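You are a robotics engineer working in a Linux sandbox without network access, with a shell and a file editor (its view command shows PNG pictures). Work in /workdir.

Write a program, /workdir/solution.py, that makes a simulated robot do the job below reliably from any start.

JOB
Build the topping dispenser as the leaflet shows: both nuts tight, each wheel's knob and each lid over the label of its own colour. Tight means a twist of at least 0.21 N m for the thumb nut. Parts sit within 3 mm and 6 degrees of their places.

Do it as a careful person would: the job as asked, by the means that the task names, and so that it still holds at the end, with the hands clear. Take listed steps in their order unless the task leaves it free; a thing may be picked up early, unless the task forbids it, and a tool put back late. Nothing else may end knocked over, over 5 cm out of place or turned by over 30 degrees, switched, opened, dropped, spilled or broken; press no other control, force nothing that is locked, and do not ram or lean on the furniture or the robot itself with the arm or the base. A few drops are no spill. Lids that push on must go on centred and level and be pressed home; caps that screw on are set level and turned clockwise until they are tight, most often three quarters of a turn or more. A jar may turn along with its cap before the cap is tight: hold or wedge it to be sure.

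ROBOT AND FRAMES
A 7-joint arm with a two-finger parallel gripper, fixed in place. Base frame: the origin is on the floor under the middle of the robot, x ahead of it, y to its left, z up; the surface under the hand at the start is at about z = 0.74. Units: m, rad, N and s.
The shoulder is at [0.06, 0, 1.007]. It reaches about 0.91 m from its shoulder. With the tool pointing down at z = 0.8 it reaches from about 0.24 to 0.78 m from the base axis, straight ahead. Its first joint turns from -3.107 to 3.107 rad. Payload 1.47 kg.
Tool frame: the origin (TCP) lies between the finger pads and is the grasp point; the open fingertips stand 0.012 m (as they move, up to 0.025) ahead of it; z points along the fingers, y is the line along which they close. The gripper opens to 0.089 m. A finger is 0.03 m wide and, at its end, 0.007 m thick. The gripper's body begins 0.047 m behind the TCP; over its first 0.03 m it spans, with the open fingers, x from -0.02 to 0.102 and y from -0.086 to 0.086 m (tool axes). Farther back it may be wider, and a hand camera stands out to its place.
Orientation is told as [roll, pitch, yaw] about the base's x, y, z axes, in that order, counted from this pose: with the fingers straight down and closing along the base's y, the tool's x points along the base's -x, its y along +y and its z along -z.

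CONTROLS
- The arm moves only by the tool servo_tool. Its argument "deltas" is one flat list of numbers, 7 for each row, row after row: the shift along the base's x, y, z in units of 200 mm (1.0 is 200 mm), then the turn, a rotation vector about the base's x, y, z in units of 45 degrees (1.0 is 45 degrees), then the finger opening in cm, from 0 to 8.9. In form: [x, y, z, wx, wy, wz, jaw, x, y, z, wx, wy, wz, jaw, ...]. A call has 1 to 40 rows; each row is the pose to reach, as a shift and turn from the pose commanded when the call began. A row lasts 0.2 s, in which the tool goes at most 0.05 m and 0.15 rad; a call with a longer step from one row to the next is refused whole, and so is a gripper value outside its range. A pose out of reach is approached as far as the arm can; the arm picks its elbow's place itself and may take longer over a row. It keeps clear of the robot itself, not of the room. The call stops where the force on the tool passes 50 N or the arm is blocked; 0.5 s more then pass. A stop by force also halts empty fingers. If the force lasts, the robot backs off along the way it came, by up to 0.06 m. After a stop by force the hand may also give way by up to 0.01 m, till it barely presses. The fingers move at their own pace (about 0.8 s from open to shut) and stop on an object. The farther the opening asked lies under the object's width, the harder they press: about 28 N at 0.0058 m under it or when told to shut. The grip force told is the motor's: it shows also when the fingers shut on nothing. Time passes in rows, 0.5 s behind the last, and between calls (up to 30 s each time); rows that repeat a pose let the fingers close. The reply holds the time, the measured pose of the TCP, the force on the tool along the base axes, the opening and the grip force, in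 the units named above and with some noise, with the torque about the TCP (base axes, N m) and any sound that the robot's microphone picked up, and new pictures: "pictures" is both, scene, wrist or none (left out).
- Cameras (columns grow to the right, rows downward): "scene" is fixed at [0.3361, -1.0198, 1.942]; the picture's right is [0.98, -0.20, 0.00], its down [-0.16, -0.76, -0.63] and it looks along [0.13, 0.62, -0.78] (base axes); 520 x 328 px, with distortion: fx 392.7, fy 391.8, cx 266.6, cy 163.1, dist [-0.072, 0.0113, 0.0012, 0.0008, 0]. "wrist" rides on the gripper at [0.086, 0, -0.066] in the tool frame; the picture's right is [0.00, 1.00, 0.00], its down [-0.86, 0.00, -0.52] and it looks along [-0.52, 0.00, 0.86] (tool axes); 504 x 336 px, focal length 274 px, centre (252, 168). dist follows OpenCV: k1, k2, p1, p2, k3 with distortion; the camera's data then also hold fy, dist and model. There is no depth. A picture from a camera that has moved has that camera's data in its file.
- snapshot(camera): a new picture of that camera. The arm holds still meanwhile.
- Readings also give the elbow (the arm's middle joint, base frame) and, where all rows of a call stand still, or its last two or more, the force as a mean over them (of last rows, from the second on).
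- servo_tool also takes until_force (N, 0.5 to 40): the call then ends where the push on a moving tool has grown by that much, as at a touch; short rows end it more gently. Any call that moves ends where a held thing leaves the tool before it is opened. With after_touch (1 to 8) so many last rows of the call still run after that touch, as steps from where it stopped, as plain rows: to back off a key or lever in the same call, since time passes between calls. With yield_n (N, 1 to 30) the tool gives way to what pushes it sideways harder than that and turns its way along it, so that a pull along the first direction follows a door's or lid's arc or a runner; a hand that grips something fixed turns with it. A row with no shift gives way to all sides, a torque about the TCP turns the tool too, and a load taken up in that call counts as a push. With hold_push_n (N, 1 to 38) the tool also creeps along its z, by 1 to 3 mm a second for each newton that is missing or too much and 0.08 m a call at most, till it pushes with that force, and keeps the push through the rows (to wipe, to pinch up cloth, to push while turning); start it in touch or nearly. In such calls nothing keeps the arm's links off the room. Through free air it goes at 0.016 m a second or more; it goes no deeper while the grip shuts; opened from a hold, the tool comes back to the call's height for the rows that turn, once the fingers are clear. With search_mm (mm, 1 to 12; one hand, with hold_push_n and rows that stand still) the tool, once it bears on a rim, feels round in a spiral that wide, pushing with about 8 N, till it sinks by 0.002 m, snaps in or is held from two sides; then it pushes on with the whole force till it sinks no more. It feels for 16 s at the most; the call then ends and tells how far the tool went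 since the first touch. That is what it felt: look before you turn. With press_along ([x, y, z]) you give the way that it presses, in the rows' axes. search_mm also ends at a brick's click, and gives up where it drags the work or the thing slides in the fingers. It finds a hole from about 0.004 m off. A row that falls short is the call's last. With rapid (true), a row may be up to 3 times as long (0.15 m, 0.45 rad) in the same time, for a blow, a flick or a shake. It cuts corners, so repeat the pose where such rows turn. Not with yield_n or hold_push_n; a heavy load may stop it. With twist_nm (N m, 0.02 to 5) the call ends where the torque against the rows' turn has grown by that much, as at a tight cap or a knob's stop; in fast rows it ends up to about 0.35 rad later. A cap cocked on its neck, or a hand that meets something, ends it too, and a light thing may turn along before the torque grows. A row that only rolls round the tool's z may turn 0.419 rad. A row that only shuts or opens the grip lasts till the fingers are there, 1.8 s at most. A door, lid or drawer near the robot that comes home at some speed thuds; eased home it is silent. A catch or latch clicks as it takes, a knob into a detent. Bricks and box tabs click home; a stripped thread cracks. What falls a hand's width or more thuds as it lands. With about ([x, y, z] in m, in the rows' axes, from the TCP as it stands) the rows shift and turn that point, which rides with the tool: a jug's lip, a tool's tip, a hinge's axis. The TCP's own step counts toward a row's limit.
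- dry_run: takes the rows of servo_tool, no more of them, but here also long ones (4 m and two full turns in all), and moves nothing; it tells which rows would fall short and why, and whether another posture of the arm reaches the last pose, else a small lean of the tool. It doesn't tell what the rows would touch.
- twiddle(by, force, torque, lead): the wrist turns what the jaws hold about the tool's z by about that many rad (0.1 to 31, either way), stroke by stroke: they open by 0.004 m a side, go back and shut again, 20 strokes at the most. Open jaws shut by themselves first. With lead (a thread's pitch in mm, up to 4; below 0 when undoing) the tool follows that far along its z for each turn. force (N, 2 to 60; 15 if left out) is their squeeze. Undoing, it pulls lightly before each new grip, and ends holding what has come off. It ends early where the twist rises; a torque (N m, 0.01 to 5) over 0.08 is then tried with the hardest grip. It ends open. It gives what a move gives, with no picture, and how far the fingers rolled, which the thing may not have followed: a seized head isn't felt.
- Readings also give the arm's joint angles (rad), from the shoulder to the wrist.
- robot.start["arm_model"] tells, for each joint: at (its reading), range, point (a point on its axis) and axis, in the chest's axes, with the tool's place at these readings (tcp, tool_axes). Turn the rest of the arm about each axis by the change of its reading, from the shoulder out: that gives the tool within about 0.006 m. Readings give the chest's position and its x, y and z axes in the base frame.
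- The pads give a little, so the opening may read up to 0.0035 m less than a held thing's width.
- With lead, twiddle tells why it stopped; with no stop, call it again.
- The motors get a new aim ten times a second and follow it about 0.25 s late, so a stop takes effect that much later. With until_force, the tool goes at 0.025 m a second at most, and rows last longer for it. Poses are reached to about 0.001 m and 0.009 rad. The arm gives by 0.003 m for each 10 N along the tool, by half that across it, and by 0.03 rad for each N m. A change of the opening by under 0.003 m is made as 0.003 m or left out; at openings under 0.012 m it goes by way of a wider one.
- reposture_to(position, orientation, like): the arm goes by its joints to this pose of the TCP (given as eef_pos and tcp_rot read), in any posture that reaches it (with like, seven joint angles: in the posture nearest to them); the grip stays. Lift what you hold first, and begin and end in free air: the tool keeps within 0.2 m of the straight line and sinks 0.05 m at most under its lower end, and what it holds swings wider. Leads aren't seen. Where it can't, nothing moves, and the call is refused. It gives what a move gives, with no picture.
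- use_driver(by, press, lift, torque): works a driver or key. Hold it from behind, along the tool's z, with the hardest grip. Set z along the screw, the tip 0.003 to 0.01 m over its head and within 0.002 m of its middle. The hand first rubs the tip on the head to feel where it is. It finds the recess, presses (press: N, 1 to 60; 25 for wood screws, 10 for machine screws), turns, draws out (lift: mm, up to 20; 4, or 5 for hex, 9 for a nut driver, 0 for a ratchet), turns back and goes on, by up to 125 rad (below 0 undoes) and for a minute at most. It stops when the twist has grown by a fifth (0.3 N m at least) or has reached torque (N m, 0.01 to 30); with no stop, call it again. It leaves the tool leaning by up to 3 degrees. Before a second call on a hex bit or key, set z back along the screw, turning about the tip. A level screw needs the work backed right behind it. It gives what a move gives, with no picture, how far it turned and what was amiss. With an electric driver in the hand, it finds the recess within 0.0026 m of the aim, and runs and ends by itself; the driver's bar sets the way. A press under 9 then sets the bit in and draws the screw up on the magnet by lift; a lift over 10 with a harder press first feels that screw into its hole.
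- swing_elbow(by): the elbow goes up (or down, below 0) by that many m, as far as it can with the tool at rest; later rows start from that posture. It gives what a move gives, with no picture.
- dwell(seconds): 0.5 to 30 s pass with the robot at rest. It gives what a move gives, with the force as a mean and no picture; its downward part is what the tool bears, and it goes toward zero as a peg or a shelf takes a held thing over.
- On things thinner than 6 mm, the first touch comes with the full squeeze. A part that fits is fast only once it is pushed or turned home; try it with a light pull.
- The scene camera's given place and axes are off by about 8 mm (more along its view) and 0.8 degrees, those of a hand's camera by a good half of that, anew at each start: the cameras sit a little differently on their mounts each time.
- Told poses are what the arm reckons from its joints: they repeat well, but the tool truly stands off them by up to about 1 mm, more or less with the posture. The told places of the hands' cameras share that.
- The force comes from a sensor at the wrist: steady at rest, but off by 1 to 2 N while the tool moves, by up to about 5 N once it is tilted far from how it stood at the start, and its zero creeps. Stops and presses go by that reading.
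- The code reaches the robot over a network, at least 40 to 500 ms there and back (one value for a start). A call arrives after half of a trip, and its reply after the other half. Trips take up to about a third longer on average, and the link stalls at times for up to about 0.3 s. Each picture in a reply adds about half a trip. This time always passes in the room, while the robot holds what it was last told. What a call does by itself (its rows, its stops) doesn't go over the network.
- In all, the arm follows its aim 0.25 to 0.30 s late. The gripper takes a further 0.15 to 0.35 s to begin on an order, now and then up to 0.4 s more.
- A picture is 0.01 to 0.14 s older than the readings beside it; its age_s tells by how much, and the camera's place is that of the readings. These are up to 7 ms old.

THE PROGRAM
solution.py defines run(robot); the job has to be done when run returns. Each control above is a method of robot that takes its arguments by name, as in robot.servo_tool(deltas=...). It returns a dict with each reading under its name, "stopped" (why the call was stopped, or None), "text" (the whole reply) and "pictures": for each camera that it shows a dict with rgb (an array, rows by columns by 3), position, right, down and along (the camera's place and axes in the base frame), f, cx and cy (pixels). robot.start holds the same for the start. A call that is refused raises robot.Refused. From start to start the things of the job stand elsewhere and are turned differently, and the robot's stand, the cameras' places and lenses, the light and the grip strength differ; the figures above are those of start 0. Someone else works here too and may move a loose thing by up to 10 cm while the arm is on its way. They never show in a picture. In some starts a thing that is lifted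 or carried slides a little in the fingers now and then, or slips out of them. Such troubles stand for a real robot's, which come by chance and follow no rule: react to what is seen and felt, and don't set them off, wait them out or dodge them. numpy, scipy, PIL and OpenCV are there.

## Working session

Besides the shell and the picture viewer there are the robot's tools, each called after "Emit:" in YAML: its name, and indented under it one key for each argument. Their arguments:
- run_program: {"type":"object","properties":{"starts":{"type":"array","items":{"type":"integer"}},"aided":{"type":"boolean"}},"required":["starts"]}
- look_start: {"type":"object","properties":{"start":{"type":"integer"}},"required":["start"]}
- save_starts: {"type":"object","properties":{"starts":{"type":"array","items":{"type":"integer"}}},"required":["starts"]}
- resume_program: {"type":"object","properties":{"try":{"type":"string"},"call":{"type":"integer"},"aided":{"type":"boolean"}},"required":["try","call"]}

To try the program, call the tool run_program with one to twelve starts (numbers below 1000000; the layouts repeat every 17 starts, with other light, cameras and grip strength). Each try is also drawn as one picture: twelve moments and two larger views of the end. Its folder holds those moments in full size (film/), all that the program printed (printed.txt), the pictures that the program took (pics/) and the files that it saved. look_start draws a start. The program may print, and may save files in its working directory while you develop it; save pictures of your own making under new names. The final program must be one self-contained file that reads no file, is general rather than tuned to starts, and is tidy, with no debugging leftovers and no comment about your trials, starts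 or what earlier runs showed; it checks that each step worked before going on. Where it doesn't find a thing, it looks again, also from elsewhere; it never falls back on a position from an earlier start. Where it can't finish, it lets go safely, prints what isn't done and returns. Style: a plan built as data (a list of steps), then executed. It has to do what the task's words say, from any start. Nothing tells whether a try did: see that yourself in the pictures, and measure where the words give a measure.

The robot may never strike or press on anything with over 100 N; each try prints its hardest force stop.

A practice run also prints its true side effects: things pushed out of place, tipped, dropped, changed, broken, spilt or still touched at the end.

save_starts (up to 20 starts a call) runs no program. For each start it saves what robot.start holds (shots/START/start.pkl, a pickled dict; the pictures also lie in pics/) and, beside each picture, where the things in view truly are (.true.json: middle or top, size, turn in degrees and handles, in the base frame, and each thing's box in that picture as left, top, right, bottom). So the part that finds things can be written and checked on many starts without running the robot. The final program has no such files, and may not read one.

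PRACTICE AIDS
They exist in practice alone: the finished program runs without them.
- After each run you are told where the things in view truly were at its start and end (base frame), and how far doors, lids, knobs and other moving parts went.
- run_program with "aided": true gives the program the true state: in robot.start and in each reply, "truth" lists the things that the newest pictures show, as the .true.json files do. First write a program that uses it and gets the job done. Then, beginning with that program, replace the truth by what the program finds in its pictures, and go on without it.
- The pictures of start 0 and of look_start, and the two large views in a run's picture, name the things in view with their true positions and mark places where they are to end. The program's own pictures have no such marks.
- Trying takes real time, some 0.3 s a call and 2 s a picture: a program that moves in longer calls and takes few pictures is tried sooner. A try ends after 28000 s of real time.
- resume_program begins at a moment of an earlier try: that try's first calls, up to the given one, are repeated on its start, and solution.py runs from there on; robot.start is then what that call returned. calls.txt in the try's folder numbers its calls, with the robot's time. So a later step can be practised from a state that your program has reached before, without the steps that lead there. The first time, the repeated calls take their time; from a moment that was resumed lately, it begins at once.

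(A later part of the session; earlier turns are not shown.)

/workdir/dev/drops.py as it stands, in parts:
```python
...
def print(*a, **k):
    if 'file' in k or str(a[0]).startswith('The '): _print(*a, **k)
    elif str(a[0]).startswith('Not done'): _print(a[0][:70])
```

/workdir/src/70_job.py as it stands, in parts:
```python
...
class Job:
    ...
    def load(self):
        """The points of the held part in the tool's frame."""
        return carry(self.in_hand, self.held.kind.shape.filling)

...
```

```bash
cd /workdir && cat src/60_planner.py
```

```text
# ---------------------------------------------------------------- choosing grasps and ways

@dataclass(frozen=True)
class Seat:
    """Where a part belongs, in mm in the stand's frame."""
    kind: Kind
    x: int
    z: float
    y: float = MIDLINE

    def pose(self, stand):
        return stand.pose @ flat(self.x * MM, self.y * MM, self.z * MM)

    def releases(self, stand):
        """The poses in which the part may be let go."""
        return self.pose(stand) @ np.array([flat(z=self.kind.drop * MM, yaw=2 * np.pi * part) for part in steps(self.kind.symmetry)])

    def holds(self, thing, stand):
        """Whether the thing sits here, as far as the camera can tell."""
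        place = self.pose(stand)
        offset = thing.middle - carry(place, self.kind.shape.middle)
        yaw = wrap(heading((inverse(place) @ thing.pose)[:, 0]) * self.kind.symmetry) / self.kind.symmetry
        level = abs(offset[2]) < 3.3 * MM if self.kind is WHEEL else abs(offset[2]) < 2.4 * MM and tilt(thing.pose) < 4 * DEG
        return level and length(offset[:2]) < 3.3 * MM and (self.kind is NUT or abs(yaw) < 4 * DEG)

    def takes(self, thing):
        return thing.kind is self.kind and thing.station in (None, self.x)


@dataclass
class Shift:
    """Brings a thing to another place, with the tool starting at this pose: held in the grasp, or pushed if there is none."""
    thing: Thing
    place: np.ndarray
    tool: np.ndarray
    opening: float
    grasp: Grasp = None


def cheapest(costs, count):
    return [i for i in np.argsort(costs)[:count] if np.isfinite(costs[i])]


class Planner:
    """Finds grasps, parking places and routes that keep the hand and the arm clear of things."""

    def __init__(self, arm, scene, seats):
        self.arm, self.scene, self.seats = arm, scene, seats
        self.whim, self.chance = 0.0, np.random.default_rng(0)

    def room(self, tools, opening, things, load=()):
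        """For each pose of the tool, the least gap round the hand, the forearm and the load's points."""
        spheres = np.vstack([hand_spheres(opening), *(np.r_[point, 0] for point in load)])
        posture = self.arm.links(tools)
        forearm = posture.wrist[:, None] + np.linspace(0, 0.7, 6)[:, None] * (posture.elbow - posture.wrist)[:, None]
        centres = np.hstack([spheres[:, :3] @ tools[:, :3, :3].transpose(0, 2, 1) + tools[:, None, :3, 3], forearm])
        radii = np.r_[spheres[:, 3], [0.075] * 6]
        gaps = centres[..., 2] - self.scene.table
        for thing in things:
            low, high = thing.points.min(0), thing.points.max(0)
            close = np.maximum(low - centres, centres - high).max(-1) < radii + 0.03
            gaps[close] = np.minimum(gaps[close], thing.distance(centres[close]))
        return (gaps - radii).min(1)

    def strain(self, tools, width, things):
        """How awkward it is to come to each of these poses from above and grip; infinite where it cannot be done.

        After a failure the whim adds some chance, so that another way gets tried.
        """
        posture, raised = self.arm.links(tools), self.arm.links(frame(0.2 * UP) @ tools)
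        stretch, lean = posture.stretch, np.arccos(np.clip(-tools[:, 2, 2], -1, 1))
        spin = np.maximum(np.abs(posture.spin), np.abs(raised.spin))
        fine = ((stretch < Arm.STRETCH) & (stretch > np.minimum(0.16 + 0.4 * lean, 0.34) - 0.1 * self.whim)
                & (posture.bend > 0.15) & (lean < Arm.LEAN) & (spin < Arm.SPIN))
        room = np.where(fine, 1.0, 0.0)
        for back, up in ((0, 0), (0.02, 0), (0.045, 0), (HOVER, 0), (HOVER, 0.06), (HOVER, 0.12)):
            way = frame(up * UP) @ backed_off(tools[room > 1.5 * MM], back)
            room[room > 1.5 * MM] = np.minimum(room[room > 1.5 * MM], self.room(way, width + PLAY, things))
        strain = (np.maximum(1 - room / (7 * MM), 0) + 20 * np.maximum(stretch - 0.62, 0) + 3 * np.maximum(0.3 - stretch, 0)
                  + 0.03 * spin + np.maximum(spin - 2.6, 0) + np.maximum(np.abs(posture.spin - raised.spin) - 1, 0)
                  + lean + self.whim * self.chance.random(len(tools)))
        return np.where(room > 1.5 * MM, strain, np.inf)

    def costs(self, kind, pose, things, onward=0.0):
        """The cost of each of a kind's grasps for a part at this pose, with the cost of what is to follow."""
        widths, tools = np.array([grasp.width for grasp in kind.grasps]), pose @ np.array([grasp.tool for grasp in kind.grasps])
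        costs = np.array([grasp.cost for grasp in kind.grasps]) + onward
        for width in set(widths):
            chosen = (widths == width) & np.isfinite(costs)
            costs[chosen] += self.strain(tools[chosen], width, things)
        return costs

    def before(self, seat):
        """The dispenser as it will be when the seat's turn comes."""
        stand = self.scene.stand
        return [stand, *(Thing(each.kind, each.pose(stand)) for each in self.seats[:self.seats.index(seat)])]

    def seats_for(self, thing):
        return [seat for seat in self.seats if seat.takes(thing) and seat not in self.scene.filled]

    def seating_costs(self, seat):
        """The cost of ending in the seat with each grasp."""
        turned, things = seat.releases(self.scene.stand), self.before(seat)
        return np.array([self.strain(turned @ grasp.tool, grasp.width, things).min() if grasp.upright else np.inf
                         for grasp in seat.kind.grasps])

    @staticmethod
    def leans(kind, lying):
        """How far the hand leans in each grasp of a part that lies so; infinite where it would meet the table."""
        def lean(grasp):
            tool, spheres = lying @ grasp.tool, hand_spheres(grasp.width + PLAY)
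            clear = (carry(tool, spheres[:, :3])[:, 2] - spheres[:, 3]).min() > 1.5 * MM
            return np.pi - tilt(tool) if clear and np.pi - tilt(tool) < Arm.LEAN else np.inf

        return np.array([lean(grasp) for grasp in kind.grasps])

    def best_grasp(self, thing, onward=0.0):
        """The cost of the best grasp for the thing where it lies, and that grasp."""
        costs = self.costs(thing.kind, thing.pose, self.scene.without(thing), onward)
        return costs.min(), thing.kind.grasps[costs.argmin()]

    # ---- getting at parts that cannot be taken as they lie

    def gets_cut_off(self, thing):
        """Whether the dispenser will keep the hand from the thing when its turn comes."""
        things = self.scene.without(*self.scene.loose()) + self.before(self.seats_for(thing)[-1])
        return not np.isfinite(self.costs(thing.kind, thing.pose, things)).any()

    def parking_places(self, thing, lying, others):
        """Poses for the thing, lying so on bare table; the roomiest and handiest first."""
        chart = self.scene.chart
        edge = ndimage.distance_transform_edt(self.scene.bare) * Chart.CELL
        free = np.minimum(6 * edge, ndimage.distance_transform_edt(~self.scene.covered(others)) * Chart.CELL)
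        spots = chart.places(8 * np.argwhere(free[::8, ::8] > 0.025)[:, ::-1])
        poses = np.tile([flat(z=self.scene.table, yaw=2 * np.pi * part) for part in steps(18)], (len(spots), 1, 1))
        poses[:, :2, 3] = np.repeat(spots, 18, 0)
        outline = np.unique(carry(lying, thing.kind.shape.filling)[:, :2].round(3), axis=0)
        cells = chart.cells(outline @ poses[:, :2, :2].transpose(0, 2, 1) + poses[:, None, :2, 3])
        gap = free[cells[..., 1], cells[..., 0]].min(1)
        radius, way = (np.linalg.norm(poses[:, :2, 3] - point[:2], axis=1) for point in (self.arm.shoulder, thing.middle))
        order = np.argsort(3 * np.abs(radius - 0.57) + 0.8 * way - 15 * np.minimum(gap, 0.06))
        return poses[order[gap[order] > 10 * MM]] @ lying

    def stages(self, thing):
        """The ways to let the thing go that bring it nearer to standing upright, and last the way that it lies."""
        kind = thing.kind
        stages = [(np.eye(3), 0), *(stage for stage in kind.stages if tilt(stage[0]) < tilt(thing.pose) - 25 * DEG)]
        if tilt(thing.pose) > 50 * DEG:
            stages.append((thing.pose[:3, :3], MM))
        return list(itertools.starmap(kind.lying, stages))

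    def parking(self, thing, others, avoid):
        """A grasp and a place from where the thing can be taken to its seat, or else be stood up."""
        kind, seats = thing.kind, self.seats_for(thing)
        picks, future = self.costs(kind, thing.pose, others), self.before(seats[-1])
        stages = [(lying, self.leans(kind, lying)) for lying in self.stages(thing) if np.isfinite(picks).any()]
        for lying, leans in stages:
            further = [other_leans for other, other_leans in stages if tilt(other) < tilt(lying) - 25 * DEG]
            later = np.min(further, 0) if tilt(lying) > 62 * DEG else 0.0 if tilt(lying) else self.seating_costs(seats[0])
            firsts = cheapest(picks + leans, 10)
            later = later + np.array([grasp.cost for grasp in kind.grasps])
            seconds = cheapest(later + leans, 12)
            places = self.parking_places(thing, lying, [*others, *avoid]) if firsts and seconds else ()
            for batch in (places[i:i + 200] for i in range(0, len(places), 200)):
                costs = picks[firsts, None] + self.strains(kind, firsts, batch, others)
                fine = np.isfinite(costs).any(0)
                costs[:, fine] += (later[seconds, None] + self.strains(kind, seconds, batch[fine], [*others, *future])).min(0)
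                which, where = np.unravel_index(costs.argmin(), costs.shape)
                if np.isfinite(costs[which, where]):
                    grasp = kind.grasps[firsts[which]]
                    return Shift(thing, batch[where], thing.pose @ grasp.tool, grasp.width + PLAY, grasp)
        return None

    def strains(self, kind, indices, places, things):
        return np.array([self.strain(places @ kind.grasps[i].tool, kind.grasps[i].width, things) for i in indices])

    def refuge(self, thing, tool, width, origin):
        """A place to put down a thing that is held with the tool at this pose in its frame; at worst where it came from."""
        others = self.scene.without(thing)
        for stage in [(np.eye(3), 0), *thing.kind.stages, (thing.pose[:3, :3], 0)]:
            places = self.parking_places(thing, thing.kind.lying(*stage), others)[:1500]
            costs = self.strain(places @ tool, width, others) + np.arange(len(places)) / 1000
            if np.isfinite(costs).any():
                return places[costs.argmin()]
        return origin

    def pushing(self, thing, others, avoid):
        """A push with the fingers that slides the thing over the table to where it can be gripped."""
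        inward, jam = heading(self.arm.shoulder - thing.middle), min(thing.gap(others), 0) - 2 * MM
        along, useful = heading(thing.pose[:, 0]), np.min([self.leans(thing.kind, lying) for lying in self.stages(thing)], 0)
        if not avoid and np.isfinite(self.costs(thing.kind, thing.pose, others, useful)).any():
            return None
        for distance, angle in itertools.product((0.06, 0.1, 0.15, 0.2), sorted(range(-165, 181, 15), key=abs)):
            way = turn((along + 15 * DEG * np.round((inward - along) / (15 * DEG)) + angle * DEG) * UP)[:, 0]
            path = [Thing(thing.kind, shifted(thing.pose, part * distance * way)) for part in steps(distance / 0.015)]
            column, row = self.scene.chart.cells(path[-1].middle)
            if (self.scene.area[row, column] and all(each.gap(others) > jam for each in path) and path[-1].gap(avoid) > 0
                    and all(np.isfinite(self.costs(thing.kind, each.pose, others, useful)).any() for each in path[-2:])):
                opening = np.clip(0.4 * np.ptp(thing.points @ np.cross(UP, way)), 0.016, 0.07)
                tools = self.pushers(thing, way, opening)
                costs = self.strain(tools, opening - PLAY, [thing, *others]) + 20 * tools[:, 2, 3]
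                for part in steps(3):
                    costs += self.strain(frame(part * (distance + 0.01) * way) @ tools, opening - PLAY, others) / 3
                if np.isfinite(costs).any():
                    return Shift(thing, path[-1].pose, tools[costs.argmin()], opening)
        return None

    def pushers(self, thing, way, opening):
        """Poses with the fingertips low down and just behind the thing."""
        tools, fingers = [], hand_spheres(opening)
        fingers = fingers[fingers[:, 2] > 0]
        for lean, spin in itertools.product((0, 20, 30, 40, 50, -20, -35), range(0, 360, 90)):
            rotation = turn(lean * DEG * np.cross(UP, way)) @ turn((heading(way) + spin * DEG) * UP) @ FINGERS_DOWN
            tips = np.r_[fingertip(opening) * rotation[:2, 2], (fingers[:, :3] @ rotation[2] - fingers[:, 3]).min()]
            tools += [frame(np.r_[thing.middle[:2], thing.points[:, 2].min() + height] - back * way - tips, rotation)
                      for back in np.arange(0.01, 0.22, 0.005) for height in (5 * MM, 17 * MM)]
        tools = np.array(tools)
        return tools[self.room(frame(0.016 * way) @ tools, opening, [thing]) < -MM]

    def remedy(self, thing):
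        """A shift of the thing, or of one in its way, that helps toward taking it to its seat."""
        def shift_of(part, away=(), avoid=()):
            others = self.scene.without(part, *away)
            return self.parking(part, others, avoid) or self.pushing(part, others, avoid)

        around = sorted((other for other in self.scene.loose() if other is not thing), key=lambda other: other.gap([thing]))
        for count in range(min(len(around), 6) + 1):
            shift = shift_of(thing, around[:count])
            if shift and count:
                needed = Thing(HAND, shift.tool), Thing(thing.kind, shift.place)
                shift = next(filter(None, (shift_of(other, (), needed) for other in around[count - 1::-1])), None)
                if not shift:
                    break
            if shift:
                return shift
        raise Trouble(f"there is no way to take the {thing.kind.name}")

    # ---- routes

    def gaps(self, poses, things, load=()):
        return self.room(np.array(poses), max(self.arm.opening, self.arm.jaw), things, load)

    def lifted(self, pose):
        """The pose, raised till there is ample room round the hand and the wrist is clear of the robot."""
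        poses = self.arm.drawn_in([shifted(pose, rise * UP) for rise in np.arange(0, 0.3, 0.015)])
        poses = poses[self.arm.links(poses).stretch > 0.22]
        return poses[np.argmax(np.minimum(self.gaps(poses, self.scene.things), 0.025))]

    def route(self, goal):
        """For the empty hand: up, across above all loose things and whatever else is on the way, and down."""
        start, things = self.arm.aim, self.scene.things
        if near(start, goal, 0.12, 5 * DEG) and self.gaps(self.arm.line(start, goal, 0.01), things).min() > 0.012:
            return self.arm.line(start, goal, 0.04)
        for height in max(start[2, 3], goal[2, 3], self.scene.table + 0.145) + np.arange(0, 0.32, 0.02):
            up, over = (shifted(pose, (height - pose[2, 3]) * UP) for pose in (start, goal))
            across = self.arm.arc(up, over)
            if self.gaps(across, things).min() > 0.022:
                break
        return self.with_ends([up, *across], goal)

    def with_ends(self, across, goal):
        """Adds the way straight up to the first pose and straight down from the last, with a halt at the corners."""
        rise, fall = self.arm.line(self.arm.aim, across[0], 0.04), self.arm.line(across[-1], goal, 0.04)
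        return ((rise + rise[-1:] if across[0][2, 3] > self.arm.aim[2, 3] + 3 * MM else []) + across[1:]
                + (across[-1:] + fall if across[-1][2, 3] > goal[2, 3] + MM else []))

    def carrying_route(self, goal, thing, load):
        """With a part in hand: low and over bare table for as long as can be, so that a fall does the least harm."""
        start, things, chart = self.arm.aim, self.scene.without(thing), self.scene.chart
        hazards = self.scene.hazards(things)
        margin = np.clip(self.gaps([goal], things, load)[0] - 4 * MM, 0.01, 0.02)

        def risk(poses):
            points = load @ poses[:, :3, :3].transpose(0, 2, 1) + poses[:, None, :3, 3]
            cells = chart.cells(points)
            harm = hazards[cells[..., 1], cells[..., 0]].mean(1) * (points[..., 2].min(1) - self.scene.table + 0.02)
            return np.linalg.norm(np.diff(poses[:, :3, 3], axis=0), axis=1) @ (harm[1:] + harm[:-1])

        ways = [self.ground_way(corners, goal, load) for corners in self.detours(start[:2, 3], goal[:2, 3])]
        ways = [self.over_things(way, goal, things, load, margin) for way in [ways[0], *sorted(ways[1:], key=risk)[:4]]]
        return self.with_ends(list(min(ways, key=lambda way: risk(np.array([start, *way, goal])))), goal)

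    def detours(self, start, goal):
        """The corners of ways over the table: the straight one, and others that come to the goal from all sides."""
        shoulder = self.arm.shoulder[:2]
        ways = [[start, start + 0.9 * (goal - start), goal]]
        for angle, far, aside in itertools.product(range(0, 360, 45), (0.11, 0.15), (-0.12, -0.06, 0, 0.06, 0.12)):
            gate = goal + far * (self.scene.stand.pose[:3, :3] @ turn(angle * DEG * UP))[:2, 0]
            corners = [(start + gate) / 2 + aside * unit(gate - start)[::-1] * (1, -1), gate]
            if all(0.28 < length(corner - shoulder) < 0.72 for corner in corners):
                ways.append([start, *corners, goal])
        return ways

    def ground_way(self, corners, goal, load):
        """Poses along the corners with the load just above the table. The hand has done its turning by the last corner."""
        a, b = self.arm.ends(self.arm.aim, goal)
        lengths = np.linalg.norm(np.diff(corners, axis=0), axis=1) + MM
        turned = np.minimum(np.r_[0, np.cumsum(lengths)] / lengths[:-1].sum(), 1)
        stops = [np.r_[heading(out), length(out), (a + part * (b - a))[2:]]
                 for out, part in zip(corners - self.arm.shoulder[:2], turned)]
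        stops[-2][3] = np.clip(b[3] + stops[-2][0] - b[0], -3, 3)
        figures = stops[:1]
        for (one, other), distance in zip(itertools.pairwise(stops), lengths):
            bearing, _, _, spin, *lean = other - one
            figures += [one + part * (other - one) for part in steps(max(distance / 0.03, length((bearing - spin, *lean)) / 0.135))]
        poses = np.array([self.arm.pose_at(*each) for each in figures])
        poses[:, 2, 3] = self.scene.table + 0.035 - (poses[:, 2, :3] @ load.T).min(1)
        return poses

    def over_things(self, poses, goal, things, load, margin):
        """Raises the poses to a way that climbs no sooner and no higher than the things beneath it ask for."""
        rises = np.arange(0, 0.33, 0.015)
        trials = self.arm.drawn_in(np.vstack([frame(rise * UP) @ poses for rise in rises]))
        tight = self.gaps(trials, things, load).reshape(len(rises), -1) < margin
        heights = poses[:, 2, 3] + (tight * (rises[:, None] + rises[1])).max(0)
        heights[0], heights[-1] = self.arm.aim[2, 3], goal[2, 3]
        along = np.r_[0, np.cumsum(np.linalg.norm(np.diff(poses[:, :2, 3], axis=0), axis=1))]
        heights = (heights - 2 * np.maximum(np.abs(along - along[:, None]) - 0.032, 0)).max(1)
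        poses = poses.copy()
        poses[:, 2, 3] = np.minimum(np.maximum.accumulate(heights), np.maximum.accumulate(heights[::-1])[::-1])
        return self.arm.drawn_in(poses)
```

```bash
cd /workdir && cat src/50_scene.py; cat dev/build.sh dev/sub.py
```

```text
# ---------------------------------------------------------------- what is where

GOOD_FIT, FAIR_FIT, POOR_FIT = 0.5, 0.38, 0.27
PLAY = 9 * MM
HOVER, LIFT = 0.07, 0.045
REST_OVERHANG = 0.035


@dataclass(eq=False)
class Thing:
    """station: where along the stand the label of its colour is, if it has a colour."""
    kind: Kind
    pose: np.ndarray
    station: int = None
    mounted: bool = False

    @property
    def middle(self):
        return carry(self.pose, self.kind.shape.middle)

    @property
    def points(self):
        return carry(self.pose, self.kind.shape.filling)

    def distance(self, points):
        """How far the points are from the thing; below zero inside it."""
        boxes = np.array(self.kind.shape.boxes)
        beyond = np.abs(carry(inverse(self.pose), points)[..., None, :] - boxes[:, 0]) - boxes[:, 1]
        return (np.linalg.norm(np.maximum(beyond, 0), axis=-1) + np.minimum(beyond.max(-1), 0)).min(-1)

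    def gap(self, others):
        return min((other.distance(self.points).min() for other in others), default=1.0)

    def doubles(self, other):
        """Whether the two look alike and lie so close that they must be one and the same."""
        offset = np.abs(carry(inverse(other.pose), self.middle) - other.kind.shape.middle)
        if all(thing.kind.long and not thing.mounted for thing in (self, other)):
            return (offset < (0.15, 0.04, 0.012)).all() and abs(self.pose[:, 0] @ other.pose[:, 0]) > 0.95
        return other.kind is self.kind and length(offset) < 0.02


def outlines(things):
    return [(thing.kind.shape, thing.pose) for thing in things]


def backed_off(tool, by=HOVER):
    """The pose, or each of the poses, drawn back and up without a move toward either finger."""
    way, side, backed = UP - tool[..., :3, 2], tool[..., :3, 1], np.array(tool)
    backed[..., :3, 3] += by * unit(way - side * side[..., 2:])
    return backed


class Scene:
    """The things on the table, found and followed in pictures."""

    def __init__(self):
        self.things, self.filled, self.table, self.stand = [], {}, 0.74, None
        self.grey, self.wood, self.labels = None, None, {}
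        self.chart, self.area, self.bare = None, None, None

    def loose(self, kind=None):
        return [thing for thing in self.things if thing.kind in PARTS and kind in (None, thing.kind) and not thing.mounted]

    def built(self):
        return [thing for thing in self.things if thing.mounted]

    def without(self, *things):
        return [thing for thing in self.things if thing not in things]

    def in_front_of(self, thing, ignore=()):
        """The outlines of whatever is near enough to hide some of the thing."""
        return outlines(other for other in self.without(thing, *ignore) if thing.gap([other]) < 0.1)

    @staticmethod
    def best_views(thing, views, count=5):
        sights = [view.pose[:3, 3] - thing.middle for view in views]
        worth = np.array([view.sees(thing.points).mean() ** 0.5 * sight[2] / (sight @ sight) for view, sight in zip(views, sights)])
        return [views[i] for i in np.argsort(-worth)[:count] if worth[i] > 0.3 * worth.max()]

    def fit(self, thing, views, doubt, tries=(frame(),), reaches=(4, 3, 2, 2), ignore=(), count=5):
        """The best pose for the thing near where it is held to be, and how well that fits (0..1)."""
        views, others = self.best_views(thing, views, count), self.in_front_of(thing, ignore)
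        return max((refine(thing.kind.shape, thing.pose @ start, views, others, doubt, reaches) for start in tries),
                   key=lambda result: result[1])

    def sightings(self, chart, kind, ignore=(), least=GOOD_FIT):
        """Things of this kind that the chart shows, apart from the known ones, the surest first."""
        tries = [frame()]
        if kind is GRATE:
            tries = [flat(x=x * MM) for x in (0, -5.5, 5.5, -11, 11)]
        elif kind in (CHUTE, HOPPER, LID):
            tries.append(flat(yaw=90 * DEG))
        doubt = spread(4, 5, 6, 4) if kind is BRIDGE else spread(3, 0, 0, 5)
        rated, known = [], self.without(*ignore)
        for lying in kind.laid:
            for score, pose in chart.matches(kind.shape, lying, kind.symmetry, kind.count + 6):
                thing = Thing(kind, pose)
                if thing.gap(known) > -4 * MM and not any(map(thing.doubles, known)):
                    thing.pose, share = self.fit(thing, chart.views, doubt, tries, (5, 4, 3, 2, 2), ignore)
                    share -= 0 if kind is STAND else self.off_colour(thing, chart.views)
                    rated.append((score + share, share, thing))
        found = []
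        for _, share, thing in sorted(rated, key=lambda entry: -entry[0]):
            if share > least and thing.gap(found) > -4 * MM:
                thing.station = self.station_of(thing, chart.views)
                found.append(thing)
        return found

    def rummage(self, kind, views, centre, reach, rises):
        """Guesses at a stray part near the centre, lying any way at one of these heights over the table."""
        reach += np.linalg.norm(kind.shape.filling - kind.shape.middle, axis=1).max()
        chart = Chart(views, centre - reach, centre + reach, self.table, self.things)
        matches = [match for attitude in kind.fallen for match in chart.matches(kind.shape, kind.lying(attitude), 1, 3, rises)]
        guesses = []
        for _, pose in sorted(matches, key=lambda match: -match[0])[:300]:
            thing = Thing(kind, pose)
            rivals = sum(length(thing.middle - guess.middle) < 0.04 for guess in guesses)
            if len(guesses) < 50 and rivals < 30 and self.overlap(thing) < 10 * MM:
                guesses.append(thing)
        return guesses

    def weigh(self, guesses, views):
        """Fits the guesses to the views. Returns pairs of merit and thing, the best first."""
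        rated = []
        for guess in guesses:
            pose, share = self.fit(guess, views, spread(4, 5, 12, 8), reaches=(7, 5, 4, 3, 2, 2), count=7)
            thing = Thing(guess.kind, pose)
            if self.overlap(thing) < 7 * MM:
                rated.append((share - self.oddness(thing) - self.off_colour(thing, views), thing))
        return sorted(rated, key=lambda pair: -pair[0])

    def oddness(self, thing):
        """How much speaks against a pose: the thing sinks into something or rests on nothing."""
        sunk = max(self.overlap(thing) - 2 * MM, 0) * (thing.kind is not WHEEL)
        return 40 * sunk + 0.04 * (min(thing.points[:, 2].min() - self.table, thing.gap(self.things)) > 3 * MM)

    def settle(self, thing, views):
        """Sets a thing that all but stands on the table exactly so, and reads its colour."""
        lean = abs(np.arcsin(thing.pose[2, 1])) if thing.kind is WHEEL else tilt(thing.pose)
        level = flat(*thing.middle[:2], self.table, heading(thing.pose[:, 1]) - 90 * DEG) @ thing.kind.lying(np.eye(3))
        if lean < (1.5 if thing.kind.long else 6) * DEG and abs(Thing(thing.kind, level).middle[2] - thing.middle[2]) < 2.5 * MM:
            thing.pose = self.fit(Thing(thing.kind, level), views, spread(2, 0, 0, 3))[0]
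        thing.station = self.station_of(thing, views)

    def overlap(self, thing):
        """How deep the thing would lie in the table, the stand or another thing; hollow things take in others."""
        def depth(inner, outer):
            hollow = outer.kind in (NUT, CHUTE, WHEEL, HOPPER) or outer.kind is TRAY and outer.mounted
            return 1.0 if inner.doubles(outer) else -inner.gap([outer]) - 20 * MM * hollow

        x, y, z = carry(inverse(self.stand.pose), thing.points).T
        ground = BASE_HEIGHT * MM * ((np.abs(x) < 0.16) & (np.abs(y) < 0.05))
        return max((ground - z).max(), *(max(depth(thing, other), depth(other, thing)) for other in self.things))

    def tint(self, thing, patch, views):
        """Which way and how far a patch's colour leaves grey; glare weakens it but does not turn it."""
        points = carry(thing.pose, thing.kind.shape.tones[patch])
        colours = np.vstack([self.grey, *(view.colours(points) + 1 for view in self.best_views(thing, views, 8))]) / self.grey
        return (colours / colours.mean(1, keepdims=True) - 1).mean(0)

    def station_of(self, thing, views):
        if "colour" not in thing.kind.shape.tones:
            return None
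        tint = self.tint(thing, "colour", views)
        return max(STATIONS, key=lambda x: tint @ unit(self.labels[x]))

    def off_colour(self, thing, views):
        """How much the colours speak against the thing: tinted where it should be grey, pale, or light at its dark end."""
        tones = thing.kind.shape.tones
        if "grey" in tones:
            return np.clip(2 * (length(self.tint(thing, "grey", views)) - (0.11 if thing.kind is NUT else 0.18)), 0, 0.3)
        if "colour" in tones:
            label = self.labels[self.station_of(thing, views)]
            return np.clip(0.5 - self.tint(thing, "colour", views) @ label / (label @ label), 0, 0.3)
        if "dark" in tones:
            dark, clear = (np.vstack([view.colours(carry(thing.pose, tones[patch])) for view in views]) for patch in ("dark", "clear"))
            return 0.2 * (dark.sum() * len(clear) > 0.85 * clear.sum() * len(dark))
        return 0.0

    def calibrate(self, views, rough, upward):
        """Finds the stand's pose and the camera's true place together, and reads the labels. Returns how well that fits.

        The rough pose may be back to front, and off in height by about so many mm.
        """
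        def fit(start):
            def place(x):
                return [inverse(view.told @ frame(x[6:9], turn(x[9:]))) @ nudged(start, x[:6], start[:3, 3]) for view in views]

            x, share = fit_edges([(view, STAND.shape, ()) for view in views], place,
                                 np.r_[spread(10, upward, 0, 3), spread(6, 6, 0.6, 0.6)], (14, 10, 7, 5, 3, 2, 2, 1.5))
            return share, nudged(start, x[:6], start[:3, 3]), frame(x[6:9], turn(x[9:]))

        best, self.stand.pose, views[0].eye.error = max(fit(rough), fit(rough @ flat(yaw=np.pi)), key=lambda result: result[0])
        self.table = self.stand.pose[2, 3]
        around = [(x * MM, y * MM, 0) for x in range(-200, 201, 20) for y in (-80, 85, 110, 135)]
        self.grey, self.wood = (np.median(np.vstack([view.colours(carry(self.stand.pose, points)) for view in views]), 0)
                                for points in (STAND.shape.tones["grey"], around))
        self.labels = {x: self.tint(self.stand, x, views) for x in STATIONS}
        return best

    def chart_of(self, views, centre, reach):
        """A chart of as much of the square round the centre as the views look down on."""
        below = np.array([view.on_level(view.centre[None], self.table)[0] for view in views])
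        return Chart(views, np.maximum(centre - reach, below.min(0) - 0.36), np.minimum(centre + reach, below.max(0) + 0.36),
                     self.table)

    def find_leaflet(self, views):
        """Looks behind the stand for a leaning sheet with a white border."""
        def whiteness(patch):
            points = LEAFLET.shape.tones[patch] @ poses[:, :3, :3].transpose(0, 2, 1) + poses[:, None, :3, 3]
            white, shown = sum(np.array([view.sample(view.open_sight * (view.rgb[..., 2] > least), points).sum(1)
                                         for least in (min(1.6 * self.wood[2], 220), -1)]) for view in views)
            return white / (shown + 10)

        grid = itertools.product(np.arange(-0.3, 0.3, 0.02), np.arange(0.1, 0.45, 0.01), np.arange(-30, 31, 3) * DEG)
        poses = self.stand.pose @ np.array([flat(x, y, 0, yaw) for x, y, yaw in grid]) @ LEAFLET.laid[0]
        pose, share = max((refine(LEAFLET.shape, poses[i], views, (), spread(15, 2, 1, 2), (12, 8, 4, 2))
                           for i in np.argsort(whiteness("beside") - whiteness("paper"))[:6]), key=lambda result: result[1])
        if share > FAIR_FIT:
            self.things.append(Thing(LEAFLET, pose))

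    def take_stock(self, views):
        """Lists all the things that the views show round the stand, and notes where the table is bare."""
        self.chart = self.chart_of(views, self.stand.middle, 0.8)
        self.things = [self.stand]
        self.find_leaflet(views)
        for kind in PARTS:
            for thing in self.sightings(self.chart, kind):
                if thing.station in self.lacking(kind):
                    self.things.append(thing)
        self.chart.layers.clear()
        points = np.vstack([thing.points for thing in self.things if thing.kind is not LEAFLET])
        self.area = self.chart.hull(points)
        self.bare = self.chart.bare(self.wood) | self.covered(self.loose(), 6 * MM)
        self.bare &= self.area & ~self.covered(self.loose(BRIDGE), REST_OVERHANG)

    def covered(self, things, margin=0.0):
        cells = np.zeros(self.chart.size[::-1], bool)
        for thing in things:
            cells |= self.chart.hull(thing.points)
        return ndimage.distance_transform_edt(~cells) * Chart.CELL <= margin

    def hazards(self, things):
        """A map of how bad it would be for a part to fall there."""
        hazards = np.where(self.bare, 1.0, 2.0) + 0.3 * ndimage.distance_transform_edt(~self.area)
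        behind = carry(self.stand.pose, list(itertools.product((-0.17, 0.17), (0, 0.25), (0,))))
        hazards[self.chart.hull(behind)] += 3
        for thing in things:
            harm = 1 + 40 * np.ptp(thing.points[:, 2]) if thing in self.loose() else 4 if thing is self.stand else 10
            hazards = np.maximum(hazards, harm * self.covered([thing], 0.015))
        return hazards

    def lacking(self, kind):
        """The stations of the parts of this kind that are not accounted for; None for each one without a colour."""
        known = [thing.station for thing in self.things if thing.kind is kind]
        return [x for x in STATIONS if x not in known] if "colour" in kind.shape.tones else [None] * (kind.count - len(known))

    def missing(self):
        return [kind for kind in PARTS if self.lacking(kind)]

    def gone(self, thing, views):
        """Whether the views show the thing's place well, and the thing is not there."""
        others = self.in_front_of(thing)
        shown = sum(view.sees(thing.points, others).mean() * view.steepness(thing.middle) for view in views)
        return shown > 1.2 and self.fit(thing, views, spread(1, 1, 1, 1))[1] < FAIR_FIT

    def move_dispenser(self, change):
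        for thing in self.built():
            thing.pose = change @ thing.pose

    def follow_dispenser(self, views):
        """Corrects the place of the stand and of all that is mounted on it. Returns how well they fit the views."""
        pairs, pivot = list(itertools.product(views, self.built())), views[0].tool[:3, 3]
        step, share = fit_edges([(view, thing.kind.shape, self.in_front_of(thing)) for view, thing in pairs],
                                lambda x: [inverse(view.pose) @ nudged(thing.pose, x, pivot) for view, thing in pairs],
                                spread(1, 0, 0, 0.1))
        if share < POOR_FIT:
            raise Trouble("the stand is not where it was")
        self.move_dispenser(nudged(frame(), step, pivot))
        return share

    def review(self, views):
        """Finds the stand again if it has been moved, and forgets the loose things that are no longer in their places."""
        if self.gone(self.stand, views):
            chart = self.chart_of(views, self.stand.middle, 0.35)
            for stand in self.sightings(chart, STAND, self.things, FAIR_FIT)[:1]:
                self.move_dispenser(stand.pose @ inverse(self.stand.pose))
        self.things = self.without(*(thing for thing in self.loose() if self.gone(thing, views)))


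#!/bin/bash
# build.sh            -> final solution.py ; build.sh a.py b.py -> with dev files appended
cd /workdir; cat src/*.py "$@" > solution.py; python -m py_compile solution.py && rm -rf __pycache__ && wc -l solution.py
def sub(f,a,b):
    f='/workdir/src/'+[x for x in __import__('os').listdir('/workdir/src') if x.startswith(str(f))][0] if isinstance(f,int) else f
    s=open(f).read(); assert s.count(a)==1,(f,a,s.count(a)); open(f,'w').write(s.replace(a,b))
def block(n,start,end,new):
    f='/workdir/src/'+[x for x in __import__('os').listdir('/workdir/src') if x.startswith(str(n))][0]; s=open(f).read(); a=s.index(start); b=s.index(end,a+1); open(f,'w').write(s[:a]+new+s[b:])
```

```bash
cd /workdir && cat dev/trace.py | head -60; grep -n "met something" runs/017_start133/note.txt | head; ls runs/017_start133 | head -20
```

```text
# ---- dev tracing
import functools
NOTE = open('note.txt', 'w')
def note(*a):
    print(f'[{REC.n}]', *a, file=NOTE, flush=True)
def delta(a, b):
    d = inverse(a) @ b
    return f'{np.round(d[:3,3]*1000,1)} {np.round(turn_vector(d)/DEG,1)}'
def hook(cls, name, after=None, before=None):
    if not hasattr(cls, name): return
    f = getattr(cls, name)
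    @functools.wraps(f)
    def g(self, *a, **k):
        st = before(self, *a, **k) if before else None
        r = f(self, *a, **k)
        if after: after(self, r, st, *a, **k)
        return r
    setattr(cls, name, g)
    for i, p in enumerate(PLAN):
        if p[1] is f: PLAN[i] = (p[0], g, *p[2:])
def extra(reply):
    skip = ('time_s', 'eef_pos', 'tcp_rot', 'joint angles', 'elbow', 'chest', 'gripper_force', 'joints allow', 'torque', 'opening')
    return ' | '.join(l for l in reply['text'].split('\n') if not l.startswith(skip))
KINDS = {k.name: k for k in PARTS + (STAND, LEAFLET)}
SHAPES = {id(k.shape): n for n, k in KINDS.items()}
_init = Trouble.__init__
def _t(self, *a): _init(self, *a); note('TROUBLE', *a)
Trouble.__init__ = _t
hook(View, '__init__', lambda s, r, st, *a: setattr(s, 'n', REC.n))
def rec_fit(view, things, tag): LOG.append(dict(name='fit', n=view.n, dt=0, tag=tag, error=view.eye.error, items=[(t.kind.name, p) for t, p in things]))
def _fit(s, r, st, thing, views, *a, **k):
    if len(views) <= 2 and len(a) < 2:
        note('  fit', thing.kind.name, delta(thing.pose, r[0]), round(r[1], 2), '| in stand', show(inverse(s.stand.pose) @ r[0]) if s.stand else '')
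        rec_fit(views[-1], [(thing, r[0])], 'fit')
hook(Scene, 'fit', _fit)
hook(Scene, 'calibrate', lambda s, r, st, v, *a: note('cal', round(r, 2), delta(frame(), v[0].eye.error), show(s.stand.pose)))
hook(Scene, 'take_stock', lambda s, r, st, *v: note('stock missing', [k.name for k in s.missing()], 'leaflet' * any(t.kind is LEAFLET for t in s.things)))
hook(Job, 'check_grip', lambda s, r, st, v: (note('  grip', s.held.kind.name, delta(frame(), s.in_hand @ inverse(st)), bool(r)), rec_fit(v, [(s.held, s.held.pose)], 'grip')), lambda s, v: s.in_hand)
hook(Scene, 'follow_dispenser', lambda s, r, st, v: (note('  disp', delta(st, s.stand.pose), round(r, 2)), rec_fit(v[0], [(t, t.pose) for t in s.built()], 'disp')), lambda s, v: s.stand.pose)
hook(Job, 'pick', lambda s, r, st, t, g: note('  picked', s.arm.opening, s.arm.reply['joint angles']), lambda s, t, g: note(' pick', t.kind.name, show(t.pose), 'cost', round(g.cost, 2), 'w', g.width, 'polar', s.arm.polar(t.pose @ g.tool)))
hook(Job, 'rearrange', None, lambda s, sh: note(' PARK' if sh.grasp else ' PUSH', sh.thing.kind.name, show(sh.thing.pose), 'to', show(sh.place)))
def save_state(s):
    sc = s.scene
    LOG.append(dict(name='state', n=REC.n, dt=0, mount=s.arm.eye.mount, error=s.arm.eye.error, things=[(t.kind.name, t.pose, t.station, t.mounted) for t in sc.things],
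                    attrs={k: getattr(sc, k) for k in ('table', 'grey', 'wood', 'labels')}, bare=np.packbits(sc.bare), area=np.packbits(sc.area), chart=(sc.chart.low, sc.chart.size), jaw=s.arm.jaw))
    save_log()
for _n in ('mount', 'screw_on'): hook(Job, _n, None, lambda s, seat: (note('MOUNT', seat.kind.name, seat.x, 't', s.arm.reply['time_s']), save_state(s)))
hook(Arm, 'feel_to', lambda s, r, st, g, f, *a: note('  feel short', round(r * 1000, 1), delta(g, s.pose), extra(s.reply)))
hook(Arm, 'press', lambda s, r, st, *a, **k: note('  push', a, k, delta(st, s.pose), extra(s.reply)), lambda s, *a, **k: s.pose)
KNOWN = {'time_s', 'eef_pos', 'tcp_rot', 'contact_force', 'torque', 'opening', 'gripper_force', 'joint angles', 'elbow', 'chest position', 'chest axes', 'stopped', 'text', 'pictures', 'truth', 'mean force', "joints allow a turn about the tool's z of", 'arm_model', 'stops so far'}
hook(Arm, 'note', lambda s, r, st, reply: (LOG[-1]['name'] == 'twiddle' or any(k not in KNOWN and not k.startswith('stopped in') for k in reply)) and note('  !!', LOG[-1]['name'], reply['time_s'], reply['eef_pos'], extra(reply)))
hook(Job, 'insert', lambda s, r, st, seat: note('  INSERTED', seat.kind.name, round(r * 1000, 1)))
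hook(Job, 'recover', None, lambda s: (note(' RECOVER', s.held and s.held.kind.name, show(s.arm.pose), s.arm.opening), save_log()))
hook(Job, 'search', None, lambda s, p: (note(' SEARCH', p), s.scene.chart and save_state(s)))
hook(Scene, 'review', lambda s, r, st, v: note('  review gone', [(t.kind.name, show(t.pose)) for t in st if t not in s.things], 'new', [(t.kind.name, show(t.pose)) for t in s.things if t not in st], 'missing', [k.name for k in s.missing()]), lambda s, v: list(s.things))
def say(G): return ' | '.join(f'{m:.2f} {np.round(t.middle*1000)} t{tilt(t.pose)/DEG:.0f}' for m, t in G)
hook(Scene, 'weigh', lambda s, r, st, g, v: g and note('  weigh', g[0].kind.name, len(g), say(r[:2])))
hook(Job, 'examine', lambda s, r, st, *a: r and note('  FOUND', s.scene.things[-1].kind.name, s.scene.things[-1].station, say([(0, s.scene.things[-1])])))
72:[134] TROUBLE the thumb nut could not be reached: the hand met something
calls.txt
film
film.png
log.pkl
note.txt
pics
printed.txt
solution.py
```

```bash
cd /workdir && cat src/10_geom.py; tail -32 src/25_parts.py
```

```text
import itertools
from contextlib import suppress
from dataclasses import dataclass, field
from functools import cached_property, lru_cache

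import cv2
import numpy as np
from scipy import ndimage
from scipy.spatial.transform import Rotation

MM = 0.001
DEG = np.pi / 180
AHEAD, LEFT, UP = np.eye(3)
FINGERS_DOWN = np.diag([-1.0, 1.0, -1.0])


# ---------------------------------------------------------------- frames

def turn(vector):
    return cv2.Rodrigues(np.asarray(vector, float))[0]


def turn_vector(matrix):
    return Rotation.from_matrix(matrix[:3, :3]).as_rotvec()


def frame(position=(0, 0, 0), rotation=None):
    pose = np.eye(4)
    pose[:3, 3] = position
    if rotation is not None:
        pose[:3, :3] = rotation
    return pose


def flat(x=0.0, y=0.0, z=0.0, yaw=0.0):
    return frame((x, y, z), turn((0, 0, yaw)))


def inverse(pose):
    return frame(-pose[:3, :3].T @ pose[:3, 3], pose[:3, :3].T)


def carry(pose, points):
    return np.asarray(points, float) @ pose[:3, :3].T + pose[:3, 3]


def shifted(pose, by):
    return frame(pose[:3, 3] + by, pose[:3, :3])


def nudged(pose, step, pivot):
    """The pose after a shift step[:3] and a turn step[3:] about the pivot."""
    rotation = turn(step[3:])
    return frame(pivot + step[:3] + rotation @ (pose[:3, 3] - pivot), rotation @ pose[:3, :3])


def difference(start, goal):
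    """The shift and the turn that lead from one pose to another."""
    return goal[:3, 3] - start[:3, 3], turn_vector(goal[:3, :3] @ start[:3, :3].T)


def between(start, goal, part):
    return nudged(start, part * np.concatenate(difference(start, goal)), start[:3, 3])


def near(one, other, distance, angle):
    shift, swing = difference(one, other)
    return length(shift) < distance and length(swing) < angle


def straight(start, goal, distance, angle=0.125):
    """Poses from start to goal that are at most this far apart."""
    shift, swing = difference(start, goal)
    return [between(start, goal, part) for part in steps(max(length(shift) / distance, length(swing) / angle))]


def wrap(angle):
    return (angle + np.pi) % (2 * np.pi) - np.pi


def heading(vector):
    return np.arctan2(vector[1], vector[0])


def unit(vector):
    return vector / (np.linalg.norm(vector, axis=-1, keepdims=True) + 1e-12)


def length(vector):
    return float(np.linalg.norm(vector))


def tilt(pose):
    return float(np.arctan2(length(pose[:2, 2]), pose[2, 2]))


def steps(count):
    """Even fractions that end at 1, at least so many."""
    count = max(1, int(np.ceil(count)))
    return np.arange(1, count + 1) / count



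def lid_shape():
    shape = Shape().block(59, 65, 7, 10).rod((0, 0, 11), (0, 0, 25), 10).bulk(58, 64, 0, 11).bulk(17, 17, 11, 25)
    shape.rectangle(58.6, 64.6, 10, corner=3).rectangle(59, 65, 7.3, corner=3)
    shape.rectangle(53, 59, 0, corner=3, weight=0.6).rectangle(48, 54, 0, corner=2, weight=0.6)
    shape.circle((0, 0, 25), 9.2, weight=0.6).circle((0, 0, 11.1), 10, weight=0.6)
    return shape.tone("colour", (-21, 0, 21), (-24, 24), 11).tone("colour", (-21, 21), (0,), 11)


def leaflet_shape():
    """The leaflet's frame lies in its sheet, with the origin on the lower edge."""
    shape = Shape().block(422, 300, -2, 0, y=150).bulk(440, 310, -120, 5, y=150).line((-211, 0, 0), (211, 0, 0))
    for x in (-211, 211):
        shape.line((x, 0, 0), (x, 150, 0), 0.4)
    for name, side, foot in (("paper", 200, 8), ("beside", 226, -14)):
        shape.tone(name, range(-200, 201, 40), (foot,), 0).tone(name, (-side, side), (40, 70, 100, 130), 0)
    return shape


def fingertip(opening):
    """How far the fingertips stand ahead of the TCP; they swing on links as they close."""
    return (np.sqrt(55 ** 2 - (opening / MM / 2 - 9) ** 2) - 30) * MM


def finger_shape(opening):
    shape, half, tip = Shape(margin=1.5), opening / MM / 2, fingertip(opening) / MM
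    for side in (-1, 1):
        shape.block(30, 7, tip - 25, tip, y=side * (half + 3.5)).block(30, 13, tip - 50, tip - 22, y=side * (half + 6.5))
        shape.block(32, 36, -70, tip - 46, y=side * (half + 14))
    return shape
```

```bash
cd /workdir && sed -n 66,73p runs/017_start133/note.txt | cut -c1-330; python - <<'E'
import pickle,numpy as np
from scipy.spatial.transform import Rotation as R
L=pickle.load(open('runs/017_start133/log.pkl','rb'))
for e in L:
    if e.get('n') in (132,133,134) and e['name']=='servo_tool':
        r=e.get('reply') or e.get('r') or e
        print(e['n'], [k for k in e.keys()])
        print({k:r[k] for k in ('eef_pos','tcp_rot','contact_force','torque','opening') if k in r})
        Rm=R.from_euler('xyz',r['tcp_rot']).as_matrix()@np.diag([-1,1,-1.])
        print('tool F',Rm.T@r['contact_force'],'T',Rm.T@r['torque'])
E
```

```text
[131]   disp [ 0.5 -0.6  0. ] [-0.  0.  0.] 0.78
[131]   CONFIRMED thumb nut [-0.2 -0.5 -1.1] [  1.3   0.1 120. ]
[131] MOUNT thumb nut 148 t 447.8
[131]  pick thumb nut (772.4,33.3,740.7) yaw 0.0 tilt 0.0 cost 0.0 w 0.03 polar [ 0.047  0.713  0.768 -1.001 -0.     0.   ]
[133]   fit thumb nut [ 0.3 -0.1  0. ] [ 0. -0. -0.] 0.76 | in stand (-118.5,173.7,0.0) yaw 100.8 tilt 0.0
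[134]   feel short 22.9 [  0.3  -0.1 -22.9] [ 0.1  0.1 -0.1] contact_force: [0.2, 0.3, 0.4] | stopped in row 12: the force on the tool changed by as much as was asked; the commanded pose now lies on the row's line, as far along as the tool got
[134] TROUBLE the thumb nut could not be reached: the hand met something
[134]  RECOVER None (772.8,33.5,791.3) yaw 60.1 tilt 0.1 0.0389
132 ['n', 'name', 'kw', 'reply', 't', 'dt']
{'eef_pos': [0.7726, 0.0334, 0.8386], 'tcp_rot': [0.0, 0.004, -2.089], 'contact_force': [0.1, -0.1, -0.6], 'torque': [-0.01, 0.04, 0.01], 'opening': 0.0389}
tool F [-0.03973868  0.13640308  0.59984584] T [ 0.02983497 -0.02849992 -0.00988074]
133 ['n', 'name', 'kw', 'reply', 't', 'dt']
{'eef_pos': [0.7726, 0.0334, 0.8388], 'tcp_rot': [0.0, 0.004, -2.089], 'contact_force': [0.1, 0.0, 0.4], 'torque': [-0.02, 0.04, 0.01], 'opening': 0.0389}
tool F [ 0.05113164  0.08687103 -0.39979867] T [ 0.02488181 -0.03718702 -0.00990055]
134 ['n', 'name', 'kw', 'reply', 't', 'dt']
{'eef_pos': [0.7728, 0.0335, 0.7913], 'tcp_rot': [-0.002, 0.001, -2.093], 'contact_force': [0.2, 0.3, 0.4], 'torque': [-0.07, 0.06, 0.0], 'opening': 0.0389}
tool F [ 0.36017472  0.0229077  -0.39968664] T [ 0.01708793 -0.09059781  0.00019828]
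```

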